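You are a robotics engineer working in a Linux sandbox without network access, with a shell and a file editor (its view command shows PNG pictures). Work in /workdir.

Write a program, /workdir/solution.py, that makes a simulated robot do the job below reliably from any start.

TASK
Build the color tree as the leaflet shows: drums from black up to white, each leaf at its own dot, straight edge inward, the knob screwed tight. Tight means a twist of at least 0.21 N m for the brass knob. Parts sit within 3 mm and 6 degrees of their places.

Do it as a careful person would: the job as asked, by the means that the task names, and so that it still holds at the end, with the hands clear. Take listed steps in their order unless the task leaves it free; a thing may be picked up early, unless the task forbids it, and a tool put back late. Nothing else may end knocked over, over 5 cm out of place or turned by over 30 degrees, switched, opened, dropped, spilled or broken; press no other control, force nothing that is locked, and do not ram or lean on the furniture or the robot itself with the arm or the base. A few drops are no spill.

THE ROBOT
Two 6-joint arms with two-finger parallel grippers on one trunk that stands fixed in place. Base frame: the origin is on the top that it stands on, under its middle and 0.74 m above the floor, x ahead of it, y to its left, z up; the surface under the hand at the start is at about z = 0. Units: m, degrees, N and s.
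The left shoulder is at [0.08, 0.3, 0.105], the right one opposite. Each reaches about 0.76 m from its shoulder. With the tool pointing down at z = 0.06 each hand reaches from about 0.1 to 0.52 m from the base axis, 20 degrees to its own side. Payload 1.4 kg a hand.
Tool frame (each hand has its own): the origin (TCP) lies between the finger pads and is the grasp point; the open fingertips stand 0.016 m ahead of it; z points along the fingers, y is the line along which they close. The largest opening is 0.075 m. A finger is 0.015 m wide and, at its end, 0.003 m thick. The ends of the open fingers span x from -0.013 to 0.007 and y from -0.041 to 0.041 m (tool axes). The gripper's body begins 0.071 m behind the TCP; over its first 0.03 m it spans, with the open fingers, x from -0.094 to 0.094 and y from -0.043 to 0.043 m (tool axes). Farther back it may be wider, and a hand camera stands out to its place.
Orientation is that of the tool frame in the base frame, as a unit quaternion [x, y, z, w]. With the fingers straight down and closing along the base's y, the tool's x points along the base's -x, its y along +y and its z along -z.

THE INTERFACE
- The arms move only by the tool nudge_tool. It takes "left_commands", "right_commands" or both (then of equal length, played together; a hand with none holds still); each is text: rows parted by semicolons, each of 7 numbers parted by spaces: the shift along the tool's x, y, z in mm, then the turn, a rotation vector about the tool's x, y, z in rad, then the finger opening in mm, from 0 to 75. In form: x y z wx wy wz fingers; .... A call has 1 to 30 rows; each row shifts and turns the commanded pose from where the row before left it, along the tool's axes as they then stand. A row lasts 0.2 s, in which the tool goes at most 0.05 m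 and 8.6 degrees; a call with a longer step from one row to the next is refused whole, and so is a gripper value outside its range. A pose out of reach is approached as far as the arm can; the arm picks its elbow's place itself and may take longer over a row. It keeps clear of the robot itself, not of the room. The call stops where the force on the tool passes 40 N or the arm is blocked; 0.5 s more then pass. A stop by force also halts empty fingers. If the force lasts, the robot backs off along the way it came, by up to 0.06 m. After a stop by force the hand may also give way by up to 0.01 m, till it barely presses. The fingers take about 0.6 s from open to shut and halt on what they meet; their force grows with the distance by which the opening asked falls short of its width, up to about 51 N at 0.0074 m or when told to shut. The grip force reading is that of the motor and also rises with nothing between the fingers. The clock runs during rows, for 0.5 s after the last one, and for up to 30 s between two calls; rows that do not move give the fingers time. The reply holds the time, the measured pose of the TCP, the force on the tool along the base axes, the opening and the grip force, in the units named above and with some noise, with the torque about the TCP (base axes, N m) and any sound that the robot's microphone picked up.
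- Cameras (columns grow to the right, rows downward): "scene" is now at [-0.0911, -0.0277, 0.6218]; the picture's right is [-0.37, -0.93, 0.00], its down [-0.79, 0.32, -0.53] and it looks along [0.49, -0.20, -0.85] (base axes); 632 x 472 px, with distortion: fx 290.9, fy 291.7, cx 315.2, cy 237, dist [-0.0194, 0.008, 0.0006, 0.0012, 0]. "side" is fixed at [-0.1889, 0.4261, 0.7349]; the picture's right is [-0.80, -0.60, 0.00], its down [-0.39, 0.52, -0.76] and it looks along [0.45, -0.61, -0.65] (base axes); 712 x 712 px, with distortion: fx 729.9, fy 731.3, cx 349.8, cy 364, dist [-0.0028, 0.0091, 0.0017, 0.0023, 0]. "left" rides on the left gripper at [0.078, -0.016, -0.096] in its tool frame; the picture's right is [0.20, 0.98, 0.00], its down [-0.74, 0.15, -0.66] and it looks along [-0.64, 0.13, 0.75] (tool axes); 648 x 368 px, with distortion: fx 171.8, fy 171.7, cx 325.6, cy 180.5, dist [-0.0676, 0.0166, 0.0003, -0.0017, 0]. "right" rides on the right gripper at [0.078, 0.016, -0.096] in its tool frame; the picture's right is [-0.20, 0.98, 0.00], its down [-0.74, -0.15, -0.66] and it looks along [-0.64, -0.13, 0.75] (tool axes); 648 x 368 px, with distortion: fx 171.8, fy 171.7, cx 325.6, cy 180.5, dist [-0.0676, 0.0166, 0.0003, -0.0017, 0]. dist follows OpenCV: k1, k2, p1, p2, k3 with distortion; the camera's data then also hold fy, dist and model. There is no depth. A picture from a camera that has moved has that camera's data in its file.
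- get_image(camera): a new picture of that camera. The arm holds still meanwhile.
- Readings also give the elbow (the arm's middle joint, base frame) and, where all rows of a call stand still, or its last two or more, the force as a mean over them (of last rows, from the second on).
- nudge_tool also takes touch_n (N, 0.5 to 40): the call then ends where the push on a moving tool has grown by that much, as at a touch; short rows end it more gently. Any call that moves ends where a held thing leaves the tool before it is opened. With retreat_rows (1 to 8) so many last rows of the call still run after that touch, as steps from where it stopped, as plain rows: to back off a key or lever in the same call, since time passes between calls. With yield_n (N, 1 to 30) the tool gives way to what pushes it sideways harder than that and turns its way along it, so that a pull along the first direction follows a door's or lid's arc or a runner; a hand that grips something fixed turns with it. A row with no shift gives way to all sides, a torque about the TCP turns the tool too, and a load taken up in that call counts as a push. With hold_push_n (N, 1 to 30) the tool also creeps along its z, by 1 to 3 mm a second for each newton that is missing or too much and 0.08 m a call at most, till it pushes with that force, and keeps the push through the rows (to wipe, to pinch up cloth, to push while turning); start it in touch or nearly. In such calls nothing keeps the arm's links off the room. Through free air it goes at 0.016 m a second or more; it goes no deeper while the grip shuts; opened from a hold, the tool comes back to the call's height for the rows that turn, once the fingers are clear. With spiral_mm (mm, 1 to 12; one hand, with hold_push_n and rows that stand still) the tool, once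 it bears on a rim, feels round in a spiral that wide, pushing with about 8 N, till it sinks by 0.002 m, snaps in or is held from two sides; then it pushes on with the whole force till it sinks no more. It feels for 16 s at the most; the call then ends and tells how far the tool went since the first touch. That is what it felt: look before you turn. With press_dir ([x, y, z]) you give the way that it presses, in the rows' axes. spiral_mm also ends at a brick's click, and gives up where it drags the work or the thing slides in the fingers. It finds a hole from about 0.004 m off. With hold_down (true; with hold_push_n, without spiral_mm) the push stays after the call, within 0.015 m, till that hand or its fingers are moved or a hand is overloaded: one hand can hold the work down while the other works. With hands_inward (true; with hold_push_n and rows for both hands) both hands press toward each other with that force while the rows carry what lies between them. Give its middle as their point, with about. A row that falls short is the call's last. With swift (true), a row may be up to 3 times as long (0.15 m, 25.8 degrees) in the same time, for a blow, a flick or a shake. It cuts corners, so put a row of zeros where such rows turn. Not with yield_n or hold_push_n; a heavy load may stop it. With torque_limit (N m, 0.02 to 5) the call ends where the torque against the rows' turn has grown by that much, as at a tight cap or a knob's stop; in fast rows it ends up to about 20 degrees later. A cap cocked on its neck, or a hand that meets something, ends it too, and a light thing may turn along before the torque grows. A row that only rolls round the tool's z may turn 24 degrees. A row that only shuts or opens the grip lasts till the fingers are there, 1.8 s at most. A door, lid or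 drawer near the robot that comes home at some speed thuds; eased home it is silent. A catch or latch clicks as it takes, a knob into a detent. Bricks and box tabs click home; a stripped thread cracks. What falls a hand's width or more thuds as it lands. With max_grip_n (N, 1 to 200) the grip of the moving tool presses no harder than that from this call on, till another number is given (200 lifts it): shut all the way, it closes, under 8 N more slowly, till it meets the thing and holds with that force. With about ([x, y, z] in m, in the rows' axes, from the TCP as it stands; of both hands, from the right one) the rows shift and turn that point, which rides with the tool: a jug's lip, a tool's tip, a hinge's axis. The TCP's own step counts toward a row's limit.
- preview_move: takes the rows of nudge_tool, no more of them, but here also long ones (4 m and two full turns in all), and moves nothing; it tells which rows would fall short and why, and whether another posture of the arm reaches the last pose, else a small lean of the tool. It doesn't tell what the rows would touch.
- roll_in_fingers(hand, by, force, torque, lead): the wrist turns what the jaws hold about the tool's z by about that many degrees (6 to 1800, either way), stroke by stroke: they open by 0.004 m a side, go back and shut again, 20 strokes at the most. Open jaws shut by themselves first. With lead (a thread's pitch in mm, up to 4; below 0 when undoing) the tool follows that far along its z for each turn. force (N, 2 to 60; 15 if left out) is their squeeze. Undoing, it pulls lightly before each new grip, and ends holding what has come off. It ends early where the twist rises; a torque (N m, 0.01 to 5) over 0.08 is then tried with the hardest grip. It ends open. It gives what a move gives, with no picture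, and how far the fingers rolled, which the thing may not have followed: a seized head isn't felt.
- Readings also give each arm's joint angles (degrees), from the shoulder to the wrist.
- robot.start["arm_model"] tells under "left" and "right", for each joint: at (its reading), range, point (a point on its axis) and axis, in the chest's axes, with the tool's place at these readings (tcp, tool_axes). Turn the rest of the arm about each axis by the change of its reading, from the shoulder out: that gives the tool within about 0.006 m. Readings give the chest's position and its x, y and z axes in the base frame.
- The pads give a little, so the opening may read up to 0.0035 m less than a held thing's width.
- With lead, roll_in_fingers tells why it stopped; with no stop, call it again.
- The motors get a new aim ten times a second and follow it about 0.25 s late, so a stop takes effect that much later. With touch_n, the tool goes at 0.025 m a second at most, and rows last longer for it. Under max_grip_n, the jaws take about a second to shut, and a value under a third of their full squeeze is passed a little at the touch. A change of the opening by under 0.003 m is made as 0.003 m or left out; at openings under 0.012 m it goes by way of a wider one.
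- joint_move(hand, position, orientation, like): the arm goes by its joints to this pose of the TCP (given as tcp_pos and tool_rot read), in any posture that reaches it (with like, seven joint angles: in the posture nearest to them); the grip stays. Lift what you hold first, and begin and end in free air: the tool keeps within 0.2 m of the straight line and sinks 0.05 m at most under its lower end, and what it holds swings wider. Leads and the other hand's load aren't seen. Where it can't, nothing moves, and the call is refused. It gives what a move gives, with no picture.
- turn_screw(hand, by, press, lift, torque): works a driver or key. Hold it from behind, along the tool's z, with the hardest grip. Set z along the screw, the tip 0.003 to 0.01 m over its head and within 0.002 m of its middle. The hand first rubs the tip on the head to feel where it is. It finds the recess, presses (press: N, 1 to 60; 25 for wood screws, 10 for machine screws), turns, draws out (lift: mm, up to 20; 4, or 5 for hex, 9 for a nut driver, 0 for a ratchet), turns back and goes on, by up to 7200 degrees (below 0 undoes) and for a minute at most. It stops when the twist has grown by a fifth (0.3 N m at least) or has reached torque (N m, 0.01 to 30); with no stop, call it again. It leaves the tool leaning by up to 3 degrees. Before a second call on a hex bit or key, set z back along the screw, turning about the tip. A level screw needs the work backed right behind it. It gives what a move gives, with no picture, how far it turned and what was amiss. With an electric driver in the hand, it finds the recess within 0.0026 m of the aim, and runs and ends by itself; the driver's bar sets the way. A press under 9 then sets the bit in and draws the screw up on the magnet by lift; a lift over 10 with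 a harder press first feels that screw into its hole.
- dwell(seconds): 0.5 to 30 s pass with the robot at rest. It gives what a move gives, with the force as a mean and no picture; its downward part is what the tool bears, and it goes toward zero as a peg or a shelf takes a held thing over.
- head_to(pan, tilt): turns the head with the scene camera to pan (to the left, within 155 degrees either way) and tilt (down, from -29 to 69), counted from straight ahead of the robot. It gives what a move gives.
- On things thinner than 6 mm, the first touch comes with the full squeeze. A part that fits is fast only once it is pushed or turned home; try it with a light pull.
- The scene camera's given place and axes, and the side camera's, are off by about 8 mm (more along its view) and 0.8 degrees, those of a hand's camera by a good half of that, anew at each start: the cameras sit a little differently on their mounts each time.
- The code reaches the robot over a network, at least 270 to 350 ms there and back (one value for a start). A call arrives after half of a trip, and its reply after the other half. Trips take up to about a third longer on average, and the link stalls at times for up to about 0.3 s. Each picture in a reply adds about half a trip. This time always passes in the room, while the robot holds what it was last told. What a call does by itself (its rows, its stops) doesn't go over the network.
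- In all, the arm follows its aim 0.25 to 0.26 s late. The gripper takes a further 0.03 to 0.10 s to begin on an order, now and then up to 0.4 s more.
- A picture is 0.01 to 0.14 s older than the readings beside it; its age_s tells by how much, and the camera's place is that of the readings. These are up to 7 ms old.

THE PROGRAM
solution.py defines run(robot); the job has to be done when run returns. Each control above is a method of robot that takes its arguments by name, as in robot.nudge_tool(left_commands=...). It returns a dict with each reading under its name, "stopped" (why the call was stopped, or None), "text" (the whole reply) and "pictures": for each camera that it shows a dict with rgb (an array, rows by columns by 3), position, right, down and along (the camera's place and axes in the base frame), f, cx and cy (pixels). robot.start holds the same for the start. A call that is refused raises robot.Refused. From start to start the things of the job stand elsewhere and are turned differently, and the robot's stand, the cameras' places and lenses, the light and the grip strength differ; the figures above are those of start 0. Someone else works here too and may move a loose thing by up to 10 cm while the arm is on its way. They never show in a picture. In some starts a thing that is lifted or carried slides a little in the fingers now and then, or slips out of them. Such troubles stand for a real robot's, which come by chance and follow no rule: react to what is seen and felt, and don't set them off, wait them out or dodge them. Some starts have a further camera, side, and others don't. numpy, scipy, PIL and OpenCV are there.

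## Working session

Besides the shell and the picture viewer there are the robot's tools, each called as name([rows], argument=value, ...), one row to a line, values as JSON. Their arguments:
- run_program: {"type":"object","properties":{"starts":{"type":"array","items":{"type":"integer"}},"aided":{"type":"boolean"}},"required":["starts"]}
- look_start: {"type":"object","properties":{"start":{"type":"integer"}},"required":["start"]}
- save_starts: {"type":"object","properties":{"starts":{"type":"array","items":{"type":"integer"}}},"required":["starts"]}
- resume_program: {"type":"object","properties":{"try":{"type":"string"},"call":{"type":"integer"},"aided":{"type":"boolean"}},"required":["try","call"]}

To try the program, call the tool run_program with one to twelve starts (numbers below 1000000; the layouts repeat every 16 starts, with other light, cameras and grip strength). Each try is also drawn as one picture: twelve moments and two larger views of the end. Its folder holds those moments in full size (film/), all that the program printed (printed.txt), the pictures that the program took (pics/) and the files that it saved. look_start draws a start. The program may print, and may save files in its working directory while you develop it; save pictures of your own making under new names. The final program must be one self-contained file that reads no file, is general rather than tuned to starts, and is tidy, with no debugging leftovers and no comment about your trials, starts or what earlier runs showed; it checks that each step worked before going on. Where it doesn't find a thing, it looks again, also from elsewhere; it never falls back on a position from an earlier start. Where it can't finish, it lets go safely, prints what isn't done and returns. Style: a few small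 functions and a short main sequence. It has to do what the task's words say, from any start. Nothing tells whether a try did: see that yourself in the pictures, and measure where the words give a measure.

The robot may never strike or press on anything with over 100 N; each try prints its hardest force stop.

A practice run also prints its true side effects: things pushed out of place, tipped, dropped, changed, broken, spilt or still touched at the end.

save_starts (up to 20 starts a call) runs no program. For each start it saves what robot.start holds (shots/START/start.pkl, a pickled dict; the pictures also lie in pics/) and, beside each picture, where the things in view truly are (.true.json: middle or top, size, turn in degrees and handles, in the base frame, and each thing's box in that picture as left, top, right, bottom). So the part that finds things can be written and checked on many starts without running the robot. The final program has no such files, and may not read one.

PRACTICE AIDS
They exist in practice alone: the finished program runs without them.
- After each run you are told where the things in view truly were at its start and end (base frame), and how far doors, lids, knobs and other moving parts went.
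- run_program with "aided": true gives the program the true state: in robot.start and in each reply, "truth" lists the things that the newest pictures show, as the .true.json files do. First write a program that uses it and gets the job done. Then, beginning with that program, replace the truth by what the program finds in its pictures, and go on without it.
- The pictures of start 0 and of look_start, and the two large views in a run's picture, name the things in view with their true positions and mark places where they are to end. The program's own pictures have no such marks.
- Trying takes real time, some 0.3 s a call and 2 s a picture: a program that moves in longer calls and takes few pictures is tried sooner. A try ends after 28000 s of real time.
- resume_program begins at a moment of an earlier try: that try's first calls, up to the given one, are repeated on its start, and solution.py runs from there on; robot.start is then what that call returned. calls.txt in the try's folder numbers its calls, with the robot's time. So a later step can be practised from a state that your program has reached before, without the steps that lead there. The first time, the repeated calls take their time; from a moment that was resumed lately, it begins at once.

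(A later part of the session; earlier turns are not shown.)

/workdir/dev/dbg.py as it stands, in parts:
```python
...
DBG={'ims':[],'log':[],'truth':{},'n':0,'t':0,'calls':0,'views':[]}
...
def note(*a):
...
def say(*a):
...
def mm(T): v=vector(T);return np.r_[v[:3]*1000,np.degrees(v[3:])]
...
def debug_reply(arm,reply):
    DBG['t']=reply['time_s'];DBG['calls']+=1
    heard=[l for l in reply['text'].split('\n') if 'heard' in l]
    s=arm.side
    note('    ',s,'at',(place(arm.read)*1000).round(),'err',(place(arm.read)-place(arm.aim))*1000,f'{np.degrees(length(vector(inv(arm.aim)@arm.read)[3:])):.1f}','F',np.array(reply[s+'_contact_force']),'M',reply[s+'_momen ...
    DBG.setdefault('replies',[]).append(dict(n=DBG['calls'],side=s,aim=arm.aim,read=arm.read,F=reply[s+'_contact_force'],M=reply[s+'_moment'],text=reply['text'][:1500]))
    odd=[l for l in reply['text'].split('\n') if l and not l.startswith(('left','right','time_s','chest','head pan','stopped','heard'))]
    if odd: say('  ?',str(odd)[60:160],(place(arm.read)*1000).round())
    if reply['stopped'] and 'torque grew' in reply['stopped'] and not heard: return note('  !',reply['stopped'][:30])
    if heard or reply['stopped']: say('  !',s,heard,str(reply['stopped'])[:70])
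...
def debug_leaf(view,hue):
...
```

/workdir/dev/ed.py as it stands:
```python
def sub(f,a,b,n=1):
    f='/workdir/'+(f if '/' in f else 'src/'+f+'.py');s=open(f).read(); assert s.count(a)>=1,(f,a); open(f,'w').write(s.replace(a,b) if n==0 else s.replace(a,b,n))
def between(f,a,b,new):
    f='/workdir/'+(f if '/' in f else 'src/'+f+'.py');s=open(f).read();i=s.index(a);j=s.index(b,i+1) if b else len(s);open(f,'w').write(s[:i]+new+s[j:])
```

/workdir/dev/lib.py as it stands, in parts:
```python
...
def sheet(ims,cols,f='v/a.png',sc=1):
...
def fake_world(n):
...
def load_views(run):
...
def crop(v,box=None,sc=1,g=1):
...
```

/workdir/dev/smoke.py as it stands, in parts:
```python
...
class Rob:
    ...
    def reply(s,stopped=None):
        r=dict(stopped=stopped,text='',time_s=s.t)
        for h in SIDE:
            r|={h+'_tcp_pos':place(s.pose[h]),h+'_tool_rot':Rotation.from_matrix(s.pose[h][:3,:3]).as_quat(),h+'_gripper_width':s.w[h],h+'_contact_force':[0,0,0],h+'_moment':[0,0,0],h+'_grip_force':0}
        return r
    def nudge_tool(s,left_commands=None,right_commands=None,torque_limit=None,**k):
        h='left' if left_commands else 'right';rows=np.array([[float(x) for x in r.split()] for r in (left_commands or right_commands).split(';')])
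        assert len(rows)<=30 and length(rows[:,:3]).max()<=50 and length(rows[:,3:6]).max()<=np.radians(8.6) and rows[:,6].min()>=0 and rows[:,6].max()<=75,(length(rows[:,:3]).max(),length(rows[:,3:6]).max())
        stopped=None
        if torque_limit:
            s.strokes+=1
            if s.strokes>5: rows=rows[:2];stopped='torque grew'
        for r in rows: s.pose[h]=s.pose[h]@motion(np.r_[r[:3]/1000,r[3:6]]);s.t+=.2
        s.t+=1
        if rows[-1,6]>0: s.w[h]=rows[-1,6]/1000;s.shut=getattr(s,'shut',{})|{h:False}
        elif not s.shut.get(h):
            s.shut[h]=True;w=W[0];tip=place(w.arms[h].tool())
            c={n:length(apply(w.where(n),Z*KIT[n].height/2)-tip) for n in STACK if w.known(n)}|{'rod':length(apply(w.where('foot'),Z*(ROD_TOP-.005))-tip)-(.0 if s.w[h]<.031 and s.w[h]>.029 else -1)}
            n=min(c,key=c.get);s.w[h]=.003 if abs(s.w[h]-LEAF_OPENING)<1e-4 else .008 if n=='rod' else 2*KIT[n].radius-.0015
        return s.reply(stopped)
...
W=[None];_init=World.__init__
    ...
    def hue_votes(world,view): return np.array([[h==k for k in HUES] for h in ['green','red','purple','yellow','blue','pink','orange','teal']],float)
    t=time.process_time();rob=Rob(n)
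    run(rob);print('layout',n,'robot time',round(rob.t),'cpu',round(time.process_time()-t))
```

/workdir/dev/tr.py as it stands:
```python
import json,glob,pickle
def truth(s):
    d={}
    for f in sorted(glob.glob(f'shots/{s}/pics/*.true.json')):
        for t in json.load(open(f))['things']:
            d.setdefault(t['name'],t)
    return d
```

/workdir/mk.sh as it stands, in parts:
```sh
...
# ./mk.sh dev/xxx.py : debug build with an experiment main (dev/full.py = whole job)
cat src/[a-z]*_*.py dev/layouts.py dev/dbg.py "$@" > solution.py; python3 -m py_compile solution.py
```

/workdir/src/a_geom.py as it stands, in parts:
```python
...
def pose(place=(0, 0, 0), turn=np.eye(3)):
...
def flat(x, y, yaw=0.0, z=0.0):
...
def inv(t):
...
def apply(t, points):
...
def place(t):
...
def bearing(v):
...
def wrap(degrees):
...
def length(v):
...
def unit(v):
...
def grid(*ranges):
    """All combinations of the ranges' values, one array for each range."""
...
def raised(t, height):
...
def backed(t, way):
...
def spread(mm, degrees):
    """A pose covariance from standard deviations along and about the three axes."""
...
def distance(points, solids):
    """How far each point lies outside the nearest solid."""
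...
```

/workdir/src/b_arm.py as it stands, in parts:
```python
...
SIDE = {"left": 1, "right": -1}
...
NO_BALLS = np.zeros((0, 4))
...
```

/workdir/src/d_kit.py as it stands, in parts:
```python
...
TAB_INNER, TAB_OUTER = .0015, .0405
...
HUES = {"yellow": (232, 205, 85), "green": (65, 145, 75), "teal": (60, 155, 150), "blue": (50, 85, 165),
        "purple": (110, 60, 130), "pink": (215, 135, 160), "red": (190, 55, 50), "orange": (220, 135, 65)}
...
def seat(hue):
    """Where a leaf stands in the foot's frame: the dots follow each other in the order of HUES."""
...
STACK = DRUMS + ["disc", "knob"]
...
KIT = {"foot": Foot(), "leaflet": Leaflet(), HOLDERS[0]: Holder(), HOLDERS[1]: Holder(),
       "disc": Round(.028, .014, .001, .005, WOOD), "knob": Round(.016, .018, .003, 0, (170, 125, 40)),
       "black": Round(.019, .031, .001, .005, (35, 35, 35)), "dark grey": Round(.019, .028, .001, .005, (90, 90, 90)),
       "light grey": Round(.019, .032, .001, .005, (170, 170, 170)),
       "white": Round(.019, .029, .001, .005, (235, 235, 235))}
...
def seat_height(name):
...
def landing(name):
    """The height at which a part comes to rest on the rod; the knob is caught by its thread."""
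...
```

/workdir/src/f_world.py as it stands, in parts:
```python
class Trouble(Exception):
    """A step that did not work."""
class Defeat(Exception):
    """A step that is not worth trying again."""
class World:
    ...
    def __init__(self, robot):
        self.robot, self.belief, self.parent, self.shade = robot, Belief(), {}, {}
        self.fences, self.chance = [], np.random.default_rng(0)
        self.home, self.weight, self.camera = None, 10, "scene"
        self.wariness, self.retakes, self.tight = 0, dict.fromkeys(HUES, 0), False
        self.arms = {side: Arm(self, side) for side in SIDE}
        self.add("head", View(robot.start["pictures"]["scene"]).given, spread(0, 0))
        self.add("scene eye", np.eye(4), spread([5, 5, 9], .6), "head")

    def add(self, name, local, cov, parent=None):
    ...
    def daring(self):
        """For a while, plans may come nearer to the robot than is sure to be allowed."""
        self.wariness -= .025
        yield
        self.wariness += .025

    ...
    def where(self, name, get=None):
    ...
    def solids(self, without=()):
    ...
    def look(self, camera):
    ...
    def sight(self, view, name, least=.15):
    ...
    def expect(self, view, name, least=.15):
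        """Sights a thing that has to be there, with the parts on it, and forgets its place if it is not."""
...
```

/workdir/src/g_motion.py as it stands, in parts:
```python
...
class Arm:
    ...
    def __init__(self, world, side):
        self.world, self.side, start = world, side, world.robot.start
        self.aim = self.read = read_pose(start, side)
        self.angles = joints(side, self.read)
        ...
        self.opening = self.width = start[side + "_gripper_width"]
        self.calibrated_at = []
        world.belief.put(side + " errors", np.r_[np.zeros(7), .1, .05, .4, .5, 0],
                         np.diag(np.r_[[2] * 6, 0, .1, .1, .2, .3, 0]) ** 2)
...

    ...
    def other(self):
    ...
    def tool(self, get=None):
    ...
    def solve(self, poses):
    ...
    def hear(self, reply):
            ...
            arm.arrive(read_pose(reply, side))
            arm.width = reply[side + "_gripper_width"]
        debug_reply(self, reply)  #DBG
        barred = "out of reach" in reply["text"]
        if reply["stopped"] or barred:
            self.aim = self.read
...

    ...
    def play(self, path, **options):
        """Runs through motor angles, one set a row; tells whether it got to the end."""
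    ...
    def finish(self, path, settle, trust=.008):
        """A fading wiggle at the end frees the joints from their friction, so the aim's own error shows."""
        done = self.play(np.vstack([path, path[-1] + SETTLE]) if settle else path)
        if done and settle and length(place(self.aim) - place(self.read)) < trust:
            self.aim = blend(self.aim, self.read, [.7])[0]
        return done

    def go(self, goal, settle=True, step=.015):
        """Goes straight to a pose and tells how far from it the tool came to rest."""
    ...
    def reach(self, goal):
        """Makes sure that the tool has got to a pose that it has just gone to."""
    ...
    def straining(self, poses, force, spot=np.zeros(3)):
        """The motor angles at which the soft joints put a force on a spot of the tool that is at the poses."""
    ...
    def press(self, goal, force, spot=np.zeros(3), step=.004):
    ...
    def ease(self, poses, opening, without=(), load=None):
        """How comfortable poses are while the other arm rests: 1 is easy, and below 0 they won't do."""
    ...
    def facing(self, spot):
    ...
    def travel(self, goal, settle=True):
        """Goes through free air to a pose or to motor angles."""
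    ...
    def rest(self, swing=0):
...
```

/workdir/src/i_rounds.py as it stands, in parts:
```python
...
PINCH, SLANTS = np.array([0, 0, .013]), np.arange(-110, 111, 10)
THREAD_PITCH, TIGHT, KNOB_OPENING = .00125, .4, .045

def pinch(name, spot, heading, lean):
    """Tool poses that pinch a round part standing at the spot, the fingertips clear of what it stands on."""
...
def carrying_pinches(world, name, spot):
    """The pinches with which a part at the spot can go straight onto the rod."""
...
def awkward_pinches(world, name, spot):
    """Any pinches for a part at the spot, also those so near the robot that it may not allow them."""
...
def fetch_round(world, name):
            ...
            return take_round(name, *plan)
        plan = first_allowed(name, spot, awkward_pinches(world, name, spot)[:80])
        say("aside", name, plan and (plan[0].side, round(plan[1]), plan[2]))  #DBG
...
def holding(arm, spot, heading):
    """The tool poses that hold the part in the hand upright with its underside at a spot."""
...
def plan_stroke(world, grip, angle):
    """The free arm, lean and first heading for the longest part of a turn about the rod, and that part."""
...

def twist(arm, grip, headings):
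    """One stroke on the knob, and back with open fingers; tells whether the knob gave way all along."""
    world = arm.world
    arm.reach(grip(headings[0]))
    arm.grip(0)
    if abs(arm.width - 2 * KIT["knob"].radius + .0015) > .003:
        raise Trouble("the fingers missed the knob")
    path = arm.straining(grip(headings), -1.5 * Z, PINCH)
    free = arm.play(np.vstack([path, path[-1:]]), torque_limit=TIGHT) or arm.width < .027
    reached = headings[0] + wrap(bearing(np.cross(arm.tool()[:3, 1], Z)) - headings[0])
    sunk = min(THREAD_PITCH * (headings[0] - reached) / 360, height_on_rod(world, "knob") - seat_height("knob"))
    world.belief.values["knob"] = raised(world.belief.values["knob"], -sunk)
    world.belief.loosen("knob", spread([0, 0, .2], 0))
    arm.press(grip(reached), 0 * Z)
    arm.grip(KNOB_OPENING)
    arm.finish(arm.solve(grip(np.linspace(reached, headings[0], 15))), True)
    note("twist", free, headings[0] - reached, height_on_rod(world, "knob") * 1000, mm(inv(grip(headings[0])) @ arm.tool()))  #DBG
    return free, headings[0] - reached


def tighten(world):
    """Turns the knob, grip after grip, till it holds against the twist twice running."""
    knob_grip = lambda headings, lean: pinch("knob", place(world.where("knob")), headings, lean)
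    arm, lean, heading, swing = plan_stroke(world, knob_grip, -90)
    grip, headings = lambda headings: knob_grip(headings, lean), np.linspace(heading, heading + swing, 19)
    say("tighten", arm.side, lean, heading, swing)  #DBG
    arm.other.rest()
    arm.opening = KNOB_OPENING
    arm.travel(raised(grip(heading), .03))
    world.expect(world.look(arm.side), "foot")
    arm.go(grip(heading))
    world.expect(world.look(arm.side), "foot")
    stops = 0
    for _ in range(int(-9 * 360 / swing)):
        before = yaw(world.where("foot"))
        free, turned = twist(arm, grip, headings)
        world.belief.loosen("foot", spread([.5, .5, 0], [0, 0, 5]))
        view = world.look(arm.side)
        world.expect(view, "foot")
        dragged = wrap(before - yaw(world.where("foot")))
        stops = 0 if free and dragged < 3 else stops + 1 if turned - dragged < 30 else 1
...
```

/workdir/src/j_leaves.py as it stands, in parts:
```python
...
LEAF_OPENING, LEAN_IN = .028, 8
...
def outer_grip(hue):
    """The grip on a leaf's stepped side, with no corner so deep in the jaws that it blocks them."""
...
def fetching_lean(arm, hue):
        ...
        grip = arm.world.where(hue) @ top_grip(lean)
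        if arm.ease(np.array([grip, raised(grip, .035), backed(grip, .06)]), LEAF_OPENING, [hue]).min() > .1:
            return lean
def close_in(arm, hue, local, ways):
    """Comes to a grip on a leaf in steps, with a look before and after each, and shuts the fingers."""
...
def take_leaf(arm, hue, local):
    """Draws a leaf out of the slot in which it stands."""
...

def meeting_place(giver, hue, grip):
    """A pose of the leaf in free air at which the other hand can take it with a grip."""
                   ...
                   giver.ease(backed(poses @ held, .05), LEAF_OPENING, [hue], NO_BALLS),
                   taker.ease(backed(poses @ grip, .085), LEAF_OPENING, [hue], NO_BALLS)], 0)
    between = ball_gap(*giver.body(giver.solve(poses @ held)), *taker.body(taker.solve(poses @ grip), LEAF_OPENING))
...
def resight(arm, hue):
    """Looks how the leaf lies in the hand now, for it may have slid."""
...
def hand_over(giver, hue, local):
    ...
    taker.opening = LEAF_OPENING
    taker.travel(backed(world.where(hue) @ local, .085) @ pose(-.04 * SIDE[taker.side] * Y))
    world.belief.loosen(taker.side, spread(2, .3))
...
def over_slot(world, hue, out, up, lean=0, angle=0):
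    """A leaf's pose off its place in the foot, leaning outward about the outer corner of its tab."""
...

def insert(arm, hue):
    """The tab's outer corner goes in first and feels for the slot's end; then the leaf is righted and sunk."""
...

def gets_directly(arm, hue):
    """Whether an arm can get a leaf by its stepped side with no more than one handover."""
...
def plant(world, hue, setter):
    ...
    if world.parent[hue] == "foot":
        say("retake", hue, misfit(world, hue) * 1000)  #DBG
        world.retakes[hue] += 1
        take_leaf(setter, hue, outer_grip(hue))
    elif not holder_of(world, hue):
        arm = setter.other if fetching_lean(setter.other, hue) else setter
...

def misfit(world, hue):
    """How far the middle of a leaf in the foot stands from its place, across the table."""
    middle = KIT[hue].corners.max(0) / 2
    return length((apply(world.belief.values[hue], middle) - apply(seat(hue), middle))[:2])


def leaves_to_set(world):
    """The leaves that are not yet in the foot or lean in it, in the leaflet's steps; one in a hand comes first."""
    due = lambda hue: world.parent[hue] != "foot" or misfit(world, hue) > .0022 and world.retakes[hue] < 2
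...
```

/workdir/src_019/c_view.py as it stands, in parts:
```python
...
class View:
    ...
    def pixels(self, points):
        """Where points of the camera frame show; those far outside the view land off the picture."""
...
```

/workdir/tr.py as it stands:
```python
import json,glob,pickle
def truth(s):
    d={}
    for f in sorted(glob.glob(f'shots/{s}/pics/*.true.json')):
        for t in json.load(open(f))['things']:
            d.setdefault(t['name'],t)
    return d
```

View /workdir/v/a.png

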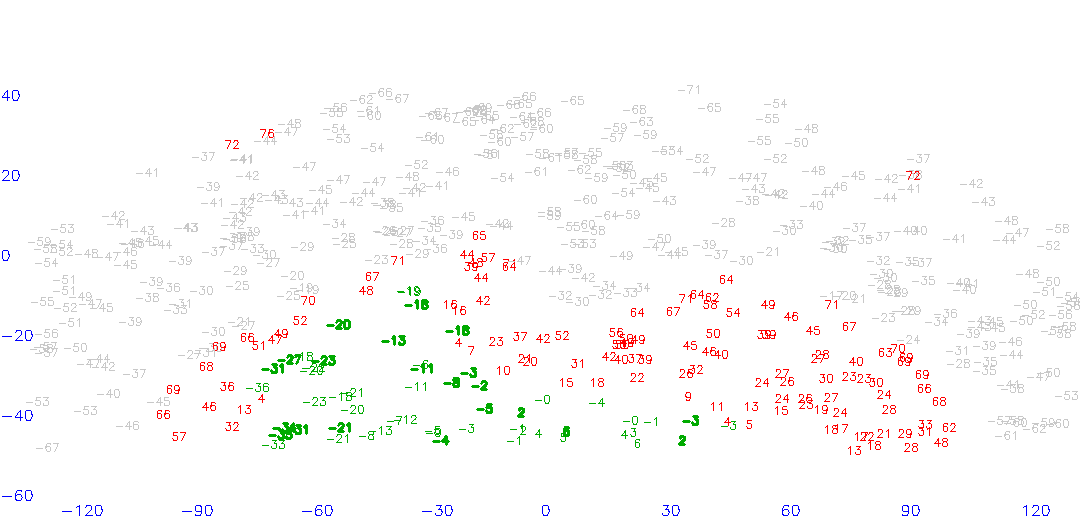

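```bash
cd /workdir && python3 dev/t37.py 023 | head -24 | cut -c1-170; grep -E "c(8[0-9]|9[01])\]" runs/023_start67/log.txt | cut -c1-170 | head -30;  grep -E "c(57[4-9]|58[0-9]|59[0-4])\]" runs/023_start69/log.txt | grep -v "fit.* \(yellow\|green\|teal\|blue\|purple\|pink\|red\|orange\)" | cut -c1-170 | head -40
```

```text
start65 #47 dark grey 0.40 [-3  0 -3  0 -5  0]; #95 green 0.49 [-2  1 -2  0  0  0]
start66 #35 black 0.40 [-1  5  0  0  0  0]; #44 dark grey 0.27 [-4  3  0  0  0  0]; #55 light grey 0.31 [3 5 0 0 0 0]; #66 white 0.45 [-4  2  1  0  0  0]; #477 disc 0.39 
start67 
start69 
start70 
start72 #300 yellow 0.18BAD [-1  0  1  0  0  0]
start76 
start77 
start78 #49 dark grey 0.38 [ 1  2 -2 -2  0  0]; #102 blue 0.41 [-1  0 -3  0  0  0]; #184 green 0.30 [-1  0 -3  0  2  0]
start79 
[227s c80]   fit #44 32 l dark grey 0.36/39  inn [ 0.2  0.1  0.3  0.9 -0.1 -0. ]  vs truth [-7.1 -5.   0.4]  tilt 0
[229s c81]      left at [ -2. 150.  77.] err [-0.2  2.  -4.3] 0.5 F [ 0.2  0.7 -2.3] M [-0.03, 0.04, -0.03] w 0.036 53.300
[235s c82]      left at [133. 138.  66.] err [-0.2 -0.4 -0.6] 0.3 F [ 1.  -0.2  0. ] M [-0.01, 0.01, 0.03] w 0.036 52.600
[239s c83]      left at [139. 136.  26.] err [-0.4  0.8 -0.9] 0.3 F [ 0.1 -0.1 -0.3] M [0.0, 0.01, -0.01] w 0.036 52.600
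[240s c84]      left at [139. 136.  27.] err [-0.1  0.2 -0.2] 0.1 F [ 0.8  0.1 -0.4] M [0.03, 0.0, -0.01] w 0.056 0.000
[242s c85]      left at [129. 141.  82.] err [ 0.1  0.5 -3.4] 0.4 F [-0.1  0.4 -0.4] M [-0.04, -0.06, 0.01] w 0.056 0.100
[242s c86]   fit #45 33 l dark grey 0.35/64  inn [-1.1 -0.2 -0.3 -0.  -0.1  0. ]  vs truth [-7.6  1.9 -0.3]  tilt 0
[246s c87]      left at [231. 364. 380.] err [ 1.6  1.8 -1.3] 0.6 F [ 0.6  0.  -0.4] M [-0.03, -0.01, -0.03] w 0.056 0.300
[246s c87] carry dark grey 1.783 right 30 100.008
[254s c88]      right at [165.  95.  68.] err [ 2.7  0.4 -4.5] 1.1 F [1.2 1.4 0. ] M [-0.02, -0.02, -0.04] w 0.058 0.100
[255s c89]      right at [163.  94.  68.] err [ 2.  -0.9 -3.6] 0.4 F [-0.8 -1.  -0.7] M [0.06, 0.03, 0.01] w 0.058 0.100
[255s c90] twin dark grey 0.063 0.038
[255s c90]   fit #46 34 r dark grey 0.06/65 BAD inn [-0.9 -2.2  0.1  0.   0.   0. ]  vs truth [56.1 -1.3  0.1]  tilt 0
[255s c90] expect dark grey 0.062
[255s c90] TROUBLE the dark grey drum is not where it was
[255s c91]   find dark grey 0.33 next -0.22 [ 66. 154.   0.] -62.000
[255s c91]   fit #47 35 r dark grey 0.54/64  inn [ 3.   1.2  1.7 -0.1  0.2 -0. ]  vs truth [-12.5  -0.1   1.7]  tilt 0
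[255s c91] carry dark grey 1.173 right 35 108.953
[1379s c574]      right at [ 154. -176.   67.] err [-1.2 -0.2 -5.1] 1.0 F [ 0.3 -0.1 -1.9] M [0.04, 0.02, 0.02] w 0.054 58.800
[1385s c575]      right at [ 392. -199.  218.] err [ 1.   1.1 -0.3] 0.3 F [ 0.7 -0.3  0.2] M [0.01, 0.0, 0.01] w 0.054 58.600
[1385s c576]   fit #433 198 r foot 0.17/13 BAD inn [ 0.1 -0.8  0.1 -0.1 -0.  -0. ]  vs truth [ 1.4 -4.1 -0.4] [-0.1 -0.  -0.8] tilt 0
[1385s c576]   fit #434 198 r white 0.47/53  inn [ 0.2 -0.9  0.2  0.3 -0.  -0. ]  vs truth [ 0.5 -5.2 -1.2]  tilt 0
[1385s c576] expect foot 0.412
[1385s c576]   fit #443 198 r disc 0.40/42  inn [ 0.5 -0.2  0.2  0.1 -0.7  0. ]  vs truth [ 2.9 -4.6 -2.1]  tilt 0
[1389s c577]      right at [ 391. -200.  197.] err [ 0.2  0.5 -2.2] 0.4 F [-0.1  0.2 -0.5] M [0.0, 0.0, 0.02] w 0.054 58.900
[1389s c578]   fit #444 199 r foot 0.29/15  inn [ 0.4 -0.7  0.  -0.  -0.   0. ]  vs truth [ 1.1 -4.2 -0.5] [-0.1 -0.1 -0.8] tilt 0
[1389s c578]   fit #445 199 r white 0.39/42  inn [-0.1 -0.2 -0.   0.1  0.1  0. ]  vs truth [ 1.1 -5.5 -1.3]  tilt 0
[1389s c578] expect foot 0.430
[1389s c578]   fit #453 199 r disc 0.47/42  inn [-0.2 -0.  -0.2  0.1 -0.1  0. ]  vs truth [ 3.3 -4.6 -2.5]  tilt 0
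[1392s c579]      right at [ 388. -200.  196.] err [-1.4 -0.  -0.7] 0.3 F [-1.5 -0.2 -0.4] M [0.02, -0.02, -0.02] w 0.054 59.000
[1396s c580]      right at [ 389. -200.  190.] err [ 0.5 -0.2  7. ] 1.3 F [ 0.  -0.1  2.7] M [0.01, 0.02, -0.07] w 0.054 58.100
[1396s c580] onto disc [  1.   -0.2 170.4  -0.1   0.6 -66.4]
[1396s c580] missed rod disc [  1.   -0.2 170.4  -0.1   0.6 -66.4]
[1399s c581]      right at [ 390. -201.  205.] err [ 0.  -1.4 -0.3] 0.2 F [ 1.1  0.5 -1.3] M [-0.01, 0.04, 0.0] w 0.054 57.800
[1399s c582]   fit #454 200 r foot 0.26/13 BAD inn [ 0.1  0.4 -0.1  0.  -0.   0. ]  vs truth [ 2.  -4.9 -0.6] [ 0.  -0.  -0.8] tilt 0
[1399s c582]   fit #455 200 r white 0.37/47  inn [ 0.1  0.4 -0.   0.   0.1 -0. ]  vs truth [ 1.2 -6.  -1.3]  tilt 0
[1399s c582] expect foot 0.392
[1399s c582]   fit #463 200 r disc 0.46/42  inn [-0.1  0.  -0.1 -0.1  0.2 -0. ]  vs truth [ 3.5 -5.7 -2.5]  tilt 1
[1403s c583]      right at [ 391. -200.  200.] err [1.1 0.6 1.3] 0.3 F [-0.5 -0.5 -0.5] M [-0.02, 0.02, 0.02] w 0.054 58.000
[1403s c584]   fit #464 201 r foot 0.20/13 BAD inn [-0.1 -0.2  0.  -0.   0.  -0. ]  vs truth [ 1.7 -4.3 -0.5] [-0.  -0.  -0.8] tilt 0
[1403s c584]   fit #465 201 r white 0.36/44  inn [-0.4 -0.3 -0.1  0.1  0.1  0. ]  vs truth [ 1.2 -5.2 -1.4]  tilt 0
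[1403s c584] expect foot 0.411
[1403s c584]   fit #473 201 r disc 0.44/42  inn [-0.1  0.  -0.1  0.1  0.  -0. ]  vs truth [ 4.  -5.3 -2.9]  tilt 1
[1407s c585]      right at [ 390. -199.  197.] err [0.3 1.1 0. ] 0.3 F [-0.3  0.  -1. ] M [-0.02, 0.0, 0.04] w 0.054 58.200
[1410s c586]      right at [ 388. -200.  190.] err [0.  0.2 6.9] 1.2 F [-1.7 -1.6 -0.4] M [0.01, -0.04, 0.0] w 0.054 58.500
[1410s c586] onto disc [  1.   -1.3 170.3  -0.4   0.4 -66.2]
[1410s c586] missed rod disc [  1.   -1.3 170.3  -0.4   0.4 -66.2]
[1414s c587]      right at [ 390. -201.  205.] err [-0.4 -0.5 -0.3] 0.2 F [ 0.6 -0.1 -0.2] M [-0.02, 0.04, 0.02] w 0.054 58.100
[1414s c588]   fit #474 202 r foot 0.26/16  inn [ 0.1 -0.2  0.  -0.  -0.   0. ]  vs truth [ 1.6 -4.4 -0.5] [-0.  -0.  -0.8] tilt 0
[1414s c588]   fit #475 202 r white 0.40/47  inn [-0.2 -0.2 -0.1  0.1 -0.   0. ]  vs truth [ 1.1 -5.4 -1.3]  tilt 0
[1414s c588] expect foot 0.396
[1414s c588]   fit #483 202 r disc 0.43/42  inn [ 0.3  0.2  0.3  0.1  0.3 -0. ]  vs truth [ 2.9 -4.4 -1.8]  tilt 1
[1417s c589]      right at [ 390. -200.  198.] err [-0.4  0.2 -0.7] 0.2 F [-1.7 -0.9 -0.6] M [0.02, 0.01, 0.0] w 0.054 57.600
[1417s c590]   fit #484 203 r foot 0.34/15  inn [ 0.2  0.3 -0.1  0.  -0.   0. ]  vs truth [ 1.8 -4.8 -0.6] [ 0.  -0.  -0.8] tilt 0
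[1417s c590]   fit #485 203 r white 0.38/42  inn [ 0.   0.   0.  -0.1  0.2 -0. ]  vs truth [ 1.1 -5.7 -1.2]  tilt 0
[1417s c590] expect foot 0.405
[1417s c590]   fit #493 203 r disc 0.44/42  inn [-0.1 -0.  -0.  -0.1  0.1  0. ]  vs truth [ 3.1 -5.4 -1.7]  tilt 0
[1421s c591]      right at [ 390. -200.  197.] err [-0.5 -0.1  0.1] 0.4 F [ 0.6  0.  -0.3] M [-0.03, 0.0, 0.03] w 0.054 57.700
```

```bash
cd /workdir && cp -r src src_023 && cd dev && python3 - <<'E'
from ed import *
# --- guards
sub('g_motion','''            arm.width = reply[side + "_gripper_width"]
''','''            arm.width = reply[side + "_gripper_width"]
            arm.force, arm.moment = (np.array(reply[side + kind]) for kind in ("_contact_force", "_moment"))
''')
sub('g_motion','''        self.calibrated_at = []
''','''        self.force, self.moment, self.calibrated_at = np.zeros(3), np.zeros(3), []
''')
sub('g_motion','''        if done and settle and length(place(self.aim) - place(self.read)) < trust:
''','''        if settle and trust and (length(self.force) > 9 or length(self.moment) > 1):
            self.aim = self.read
            raise Trouble("the %s arm touches something" % self.side)
        if done and settle and length(place(self.aim) - place(self.read)) < trust:
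''')
sub('f_world','self.wariness -= .025\n        yield\n        self.wariness += .025','self.wariness -= .045\n        yield\n        self.wariness += .045')
sub('f_world','self.wariness, self.retakes, self.tight = 0, dict.fromkeys(HUES, 0), False','self.wariness, self.retakes, self.wound, self.tight = 0, dict.fromkeys(HUES, 0), 0, False')
sub('i_rounds','awkward_pinches(world, name, spot)[:80]','awkward_pinches(world, name, spot)[:200]')
# --- tighten
sub('i_rounds','THREAD_PITCH, TIGHT, KNOB_OPENING = .00125, .4, .045','THREAD_PITCH, TIGHT, KNOB_OPENING = .00125, .35, .045')
between('i_rounds','def twist(arm','','''def twist(arm, grip, headings):
    """One stroke on the knob; once it may bear on the disc, the twist is read every few degrees."""
    world = arm.world
    arm.reach(grip(headings[0]))
    arm.grip(0)
    if abs(arm.width - 2 * KIT["knob"].radius + .0015) > .003:
        raise Trouble("the fingers missed the knob")
    path = arm.straining(grip(headings), -1.5 * Z, PINCH)
    seated = landing("knob") - THREAD_PITCH * world.wound / 360 <= seat_height("knob")
    for part in np.array_split(path, len(path) // 2 if seated else 1):
        done = arm.play(np.vstack([part, part[-1:]]))
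        world.tight = arm.moment[2] > TIGHT
        note("step", arm.moment[2], arm.force, arm.width * 1000)  #DBG
        if world.tight or not done:
            break
    turned = wrap(headings[0] - bearing(np.cross(arm.tool()[:3, 1], Z)))
    world.wound += turned
    height = max(landing("knob") - THREAD_PITCH * world.wound / 360, seat_height("knob"))
    world.add("knob", pose(Z * height), spread([.5, .5, 1], .5), "foot")
    arm.go(grip(headings[0] - turned), settle=False)
    arm.grip(KNOB_OPENING)
    note("twist", turned, world.wound, world.tight)  #DBG
    return turned


def tighten(world):
    """Turns the knob, grip after grip, till it holds against a twist well above the one asked for."""
    knob_grip = lambda headings, lean: pinch("knob", place(world.where("knob")), headings, lean)
    arm, lean, heading, swing = plan_stroke(world, knob_grip, -90)
    grip = lambda headings: knob_grip(headings, lean)
    say("tighten", arm.side, lean, heading, swing)  #DBG
    arm.other.rest()
    arm.opening = KNOB_OPENING
    arm.travel(raised(grip(heading), .03))
    for _ in range(2):
        world.expect(world.look(arm.side), "foot")
        arm.go(grip(heading))
    while not world.tight:
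        if world.wound > 7.5 * 360:
            raise Defeat("the knob does not get tight")
        turned = twist(arm, grip, np.linspace(heading, heading + swing, 19))
        if turned < 1 and not world.tight:
            raise Trouble("the knob does not turn")
        arm.finish(arm.solve(grip(np.linspace(heading - turned, heading, 15))), True)
    say("tight", world.wound, arm.moment[2])  #DBG
    debug_probe(arm, grip, heading)  #DBG
    arm.go(raised(arm.tool(), .03), settle=False)
''')
# --- leaves
sub('j_leaves','backed(grip, .06)]), LEAF_OPENING, [hue]).min() > .1:','backed(grip, .06)]), 0, [hue]).min() > .1:')
sub('j_leaves','''def meeting_place(giver''','''def peering(arm, grips):
    """Tool poses behind and beside grips on a leaf, from which the hand's camera sees the leaf's face."""
    return grips @ pose((0, -.04 * SIDE[arm.side], -.085))


def meeting_place(giver''')
sub('j_leaves','''                   taker.ease(backed(poses @ grip, .085), LEAF_OPENING, [hue], NO_BALLS)], 0)''','''                   *(taker.ease(start, LEAF_OPENING, [hue], NO_BALLS)
                     for start in (backed(poses @ grip, .085), peering(taker, poses @ grip)))], 0)''')
sub('j_leaves','taker.travel(backed(world.where(hue) @ local, .085) @ pose(-.04 * SIDE[taker.side] * Y))','taker.travel(peering(taker, world.where(hue) @ local))')
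between('j_leaves','def insert(arm','def gets_directly','''def press_leaf(arm, hue, force, out, up, lean=0):
    """Presses a leaf toward a pose over its slot with a force (outward, up); tells where its tab's corner got to."""
    world = arm.world
    held, goal = world.belief.values[hue], over_slot(world, hue, out, up, lean)
    arm.press(goal @ inv(held), force[0] * unit(goal[:3, 0] * [1, 1, 0]) + force[1] * Z, apply(held, .03 * X))
    corner = apply(inv(seat(hue)) @ world.between("foot", hue)(), TAB_OUTER * X) - TAB_OUTER * X
    note({8: "corner" if out < 0 else "slid", 0: "upright" if up > .005 else "down" if force[1] else "eased"}[lean], hue, corner * 1000)  #DBG
    return corner[[0, 2]]


def insert(arm, hue):
    """The tab's outer corner goes in first and feels for the slot's end; then the leaf is righted and sunk."""
    world = arm.world
    tool_at = lambda out, up: over_slot(world, hue, out, up, LEAN_IN) @ inv(world.belief.values[hue])
    arm.other.rest()
    arm.travel(tool_at(.035, .045))
    resight(arm, hue)
    for out, up in ((.01, .028), (-.002, .020), (-.002, .020)):
        view = world.look(arm.side)
        world.expect(view, "foot")
        world.sight(view, hue)
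        arm.go(tool_at(out, up))
    press_leaf(arm, hue, (0, -.5), -.002, .011, LEAN_IN)
    out = np.clip(press_leaf(arm, hue, (.4, -1.2), .001, .011, LEAN_IN)[0] - .001, -.002, .003)
    press_leaf(arm, hue, (0, -2), out, .011)
    sink(arm, hue, out)


def sink(arm, hue, out):
    """Presses a leaf upright to the bottom of its slot, lets it go and looks how it stands."""
    world = arm.world
    out, up = press_leaf(arm, hue, (0, -3), out, 0)
    if up > .005:
        world.look(arm.side)  #DBG
        arm.go(over_slot(world, hue, .01, .035, LEAN_IN) @ inv(world.belief.values[hue]))
        raise Trouble("the %s leaf missed its slot" % hue)
    press_leaf(arm, hue, (0, 0), out, min(up, 0))
    world.add(hue, seat(hue), spread([1, .4, 1], [2.5, 3.5, .7]), "foot")
    arm.grip(.02)
    arm.go(backed(arm.tool(), .06), settle=False)
    view = world.look(arm.side)
    world.expect(view, "foot")
    note("set", hue, misfit(world, hue) * 1000, mm(inv(seat(hue)) @ world.belief.values[hue]), debug_leaf(view, hue))  #DBG


def straighten(arm, hue):
    """Takes hold of a leaf that leans in its slot and stands it upright."""
    say("retake", hue, misfit(arm.world, hue) * 1000)  #DBG
    arm.world.retakes[hue] += 1
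    arm.other.rest()
    arm.opening = .02
    arm.travel(backed(over_slot(arm.world, hue, 0, 0) @ outer_grip(hue), .06))
    close_in(arm, hue, outer_grip(hue), (.035, 0))
    sink(arm, hue, 0)


''')
sub('j_leaves','''        say("retake", hue, misfit(world, hue) * 1000)  #DBG
        world.retakes[hue] += 1
        take_leaf(setter, hue, outer_grip(hue))
    elif not holder_of''','''        return straighten(setter, hue)
    if not holder_of''')
between('j_leaves','def misfit','def leaves_to_set','''def misfit(world, hue):
    """How far the middle of a leaf in the foot leans outward or sideways; the drums keep it from leaning in."""
    middle = KIT[hue].corners.max(0) / 2
    out, side, _ = apply(inv(seat(hue)) @ world.belief.values[hue], middle) - middle
    return np.hypot(max(out, 0), side)


''')
sub('dev/dbg.py',"'chest','head pan','stopped','heard'))]","'chest','head pan','stopped','heard','stops so'))]")
open('/workdir/dev/dbg.py','a').write('''PROBE=False
def debug_probe(arm,grip,heading):
    if not PROBE: return
    w=arm.world
    def tr():
        t=w.look('scene').truth;return t.get('brass knob'),t.get('color tree foot')
    note('probe',*tr())
    for k in range(3):
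        arm.grip(0);ms=[]
        for a in range(3,25,3):
            arm.play(arm.straining(grip(np.array([heading-a]*2)),-1.5*Z,PINCH));ms.append(float(arm.moment[2]))
            if ms[-1]>.45+.1*k: break
        arm.go(grip(heading-a+2),settle=False);arm.grip(KNOB_OPENING);arm.go(grip(heading))
        say('probe',ms,*tr())
''')
sub('dev/smoke.py',"h+'_moment':[0,0,0]","h+'_moment':[0,0,.5*(W[0].wound>2100 and 0<s.w[h]<.04)]")
sub('dev/smoke.py',"if abs(s.w[h]-LEAF_OPENING)<1e-4","if min(abs(s.w[h]-LEAF_OPENING),abs(s.w[h]-.02))<1e-4")
sub('dev/smoke.py',"t=time.process_time();rob=Rob(n)","t=time.process_time();rob=Rob(n);DBG['calls']=0")
E
cd ..; python3 dev/smoke.py 6 2>&1 | tail | cut -c1-300; python3 dev/smoke.py 3 2>&1 | tail | cut -c1-300
```

```text
Giving up: cannot find the knob
[215s c74] believed retakes 0
Not done: the black drum is not in its place; the dark grey drum is not in its place; the light grey drum is not in its place; the white drum is not in its place; the disc is not in its place; the knob is not in its place; the yellow leaf is not in its place; the green leaf is not in its place; the 
layout 6 robot time 216 cpu 25
[94s c33] aside black ('right', 73, np.int64(15))
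[174s c68] aside dark grey ('left', -72, np.int64(10))
[258s c104] aside light grey ('right', 81, np.int64(-20))
[1378s c573] aside knob ('right', 25, np.int64(-35))
[1396s c582] TROUBLE no room to set down the knob
[1446s c595] tighten right 25 92.950 -90.000
[1855s c733] tight 2168.384 0.000
[1861s c736] believed ye0.0 gr0.0 te0.0 bl0.0 pu0.0 pi0.0 re0.0 or0.0 retakes 0
The colour tree is built.
layout 3 robot time 1861 cpu 67
```

```bash
cd /workdir/dev && python3 - <<'E'
from ed import *
sub('dev/smoke.py',"    t=time.process_time();rob","    import lib;lib.__dict__.update(chances=chances,hue_votes=hue_votes,debug_fit=debug_fit,debug_end=debug_end,debug_look=debug_look)\n    t=time.process_time();rob")
E
cd ..; cat > dev/t49.py <<'E'
from lib import *
# awkward picks of disc/knob after the tree is built: which set-down spots are there?
for n in map(int,sys.argv[1:]):
  for name in ('disc','knob'):
    w=fake_world(n)
    for d in STACK[:STACK.index(name)]: w.add(d,pose(Z*seat_height(d)),spread(1,1),'foot')
    for h in HUES: w.add(h,seat(h),spread(1,1),'foot')
    spot=place(w.where(name))
    if carrying_pinches(w,name,spot): continue
    P=awkward_pinches(w,name,spot);print(n,name,spot*1000,'foot',place(w.where('foot'))*1000,len(P),[(round(p[0],1),p[1].side[0],round(p[2]-p[1].facing(spot)),int(p[3])) for p in P[:3]])
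    for p in P[:1]+[p for p in P if abs(p[2]-p[1].facing(spot)+40)<1 and p[3]==-35][:1]:
        _,arm,heading,lean=p;w.add(name,inv(pinch(name,spot,heading,lean))@pose(spot),spread(1,1),arm.side)
        spots = place(flat(*grid(np.arange(.11, .5, .03), np.arange(-.54, .55, .03))));dist=distance(spots, w.solids([name]));out=[]
        for s,d in zip(spots,dist):
            if d<.03: continue
            poses = holding(arm, s + .001 * Z, arm.facing(s) + np.array([0, 20, -20, 40, -40, 60, -60]))
            ease = np.minimum(arm.ease(poses, .05, [name], NO_BALLS), arm.ease(backed(poses, .04), .05)).max()
            if ease>.1:
                c=carrying_pinches(w,name,s)
                if c: out.append((round(c[0][0],2),round(ease,2),(s[:2]*100).round().astype(int).tolist(),round(d*1000)))
        print('   lean',lean,len(out),str(sorted(out)[::-1][:6]).replace('np.float64',''))
E
python3 dev/t49.py $(seq 0 15) | cut -c1-330
```

```text
3 knob [ 152. -342.    0.] foot [281. -37.   0.] 232 [(np.float64(2.1), 'r', 0, -35), (np.float64(2.0), 'r', 10, -35), (np.float64(2.0), 'r', 50, -40)]
   lean -35 14 [((1.2), (0.89), [17, -42], 173), ((1.2), (0.85), [20, -30], 87), ((1.2), (0.79), [17, -45], 188), ((1.2), (0.68), [20, -45], 162), ((1.2), (0.58), [20, -42], 147), ((1.2), (0.43), [23, -30], 61)]
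5 disc [ 122. -181.    0.] foot [ 412. -213.    0.] 359 [(np.float64(2.7), 'r', -10, -20), (np.float64(2.6), 'r', -20, -15), (np.float64(2.6), 'r', -20, -20)]
   lean -20 89 [((1.32), (1.0), [26, -9], 88), ((1.32), (1.0), [26, -12], 70), ((1.32), (1.0), [26, -15], 60), ((1.32), (1.0), [26, -42], 74), ((1.32), (1.0), [26, -45], 70), ((1.32), (1.0), [23, -6], 120)]
   lean -35 44 [((1.32), (0.93), [20, -24], 106), ((1.32), (0.93), [20, -36], 123), ((1.32), (0.85), [23, -33], 107), ((1.32), (0.82), [23, -36], 111), ((1.32), (0.8), [20, -18], 108), ((1.32), (0.79), [17, -45], 40)]
6 knob [ 141. -324.    0.] foot [414.  -6.   0.] 122 [(np.float64(1.5), 'r', -10, -30), (np.float64(1.5), 'r', -10, -35), (np.float64(1.3), 'r', -20, -30)]
   lean -30 33 [((1.09), (1.0), [11, -12], 108), ((1.09), (0.99), [20, -15], 64), ((1.09), (0.93), [11, -9], 86), ((1.09), (0.91), [20, -18], 46), ((1.09), (0.86), [23, -15], 45), ((1.09), (0.86), [20, -12], 82)]
```

```bash
cd /workdir && cat > dev/t50.py <<'E'
from lib import *
ims=[]
for r in ('023_start70','023_start78','023_start69','023_start65'):
    V=load_views(r);v=V[1];view=View(v['picture']);im=crop(v)
    for y in (-.7,-.6,-.5,-.4,.4,.5,.6,.7):
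        uv=view.pixels(apply(inv(view.pose),np.array([[x,y,0] for x in np.linspace(-.05,.6,9)]))).astype(np.int32)
        cv2.polylines(im,[uv],False,(0,255,255) if abs(y)==.5 else (0,0,255),1)
    ims.append(im)
sheet(ims,2)
E
python3 dev/t50.py
```

```text
(no output)
```

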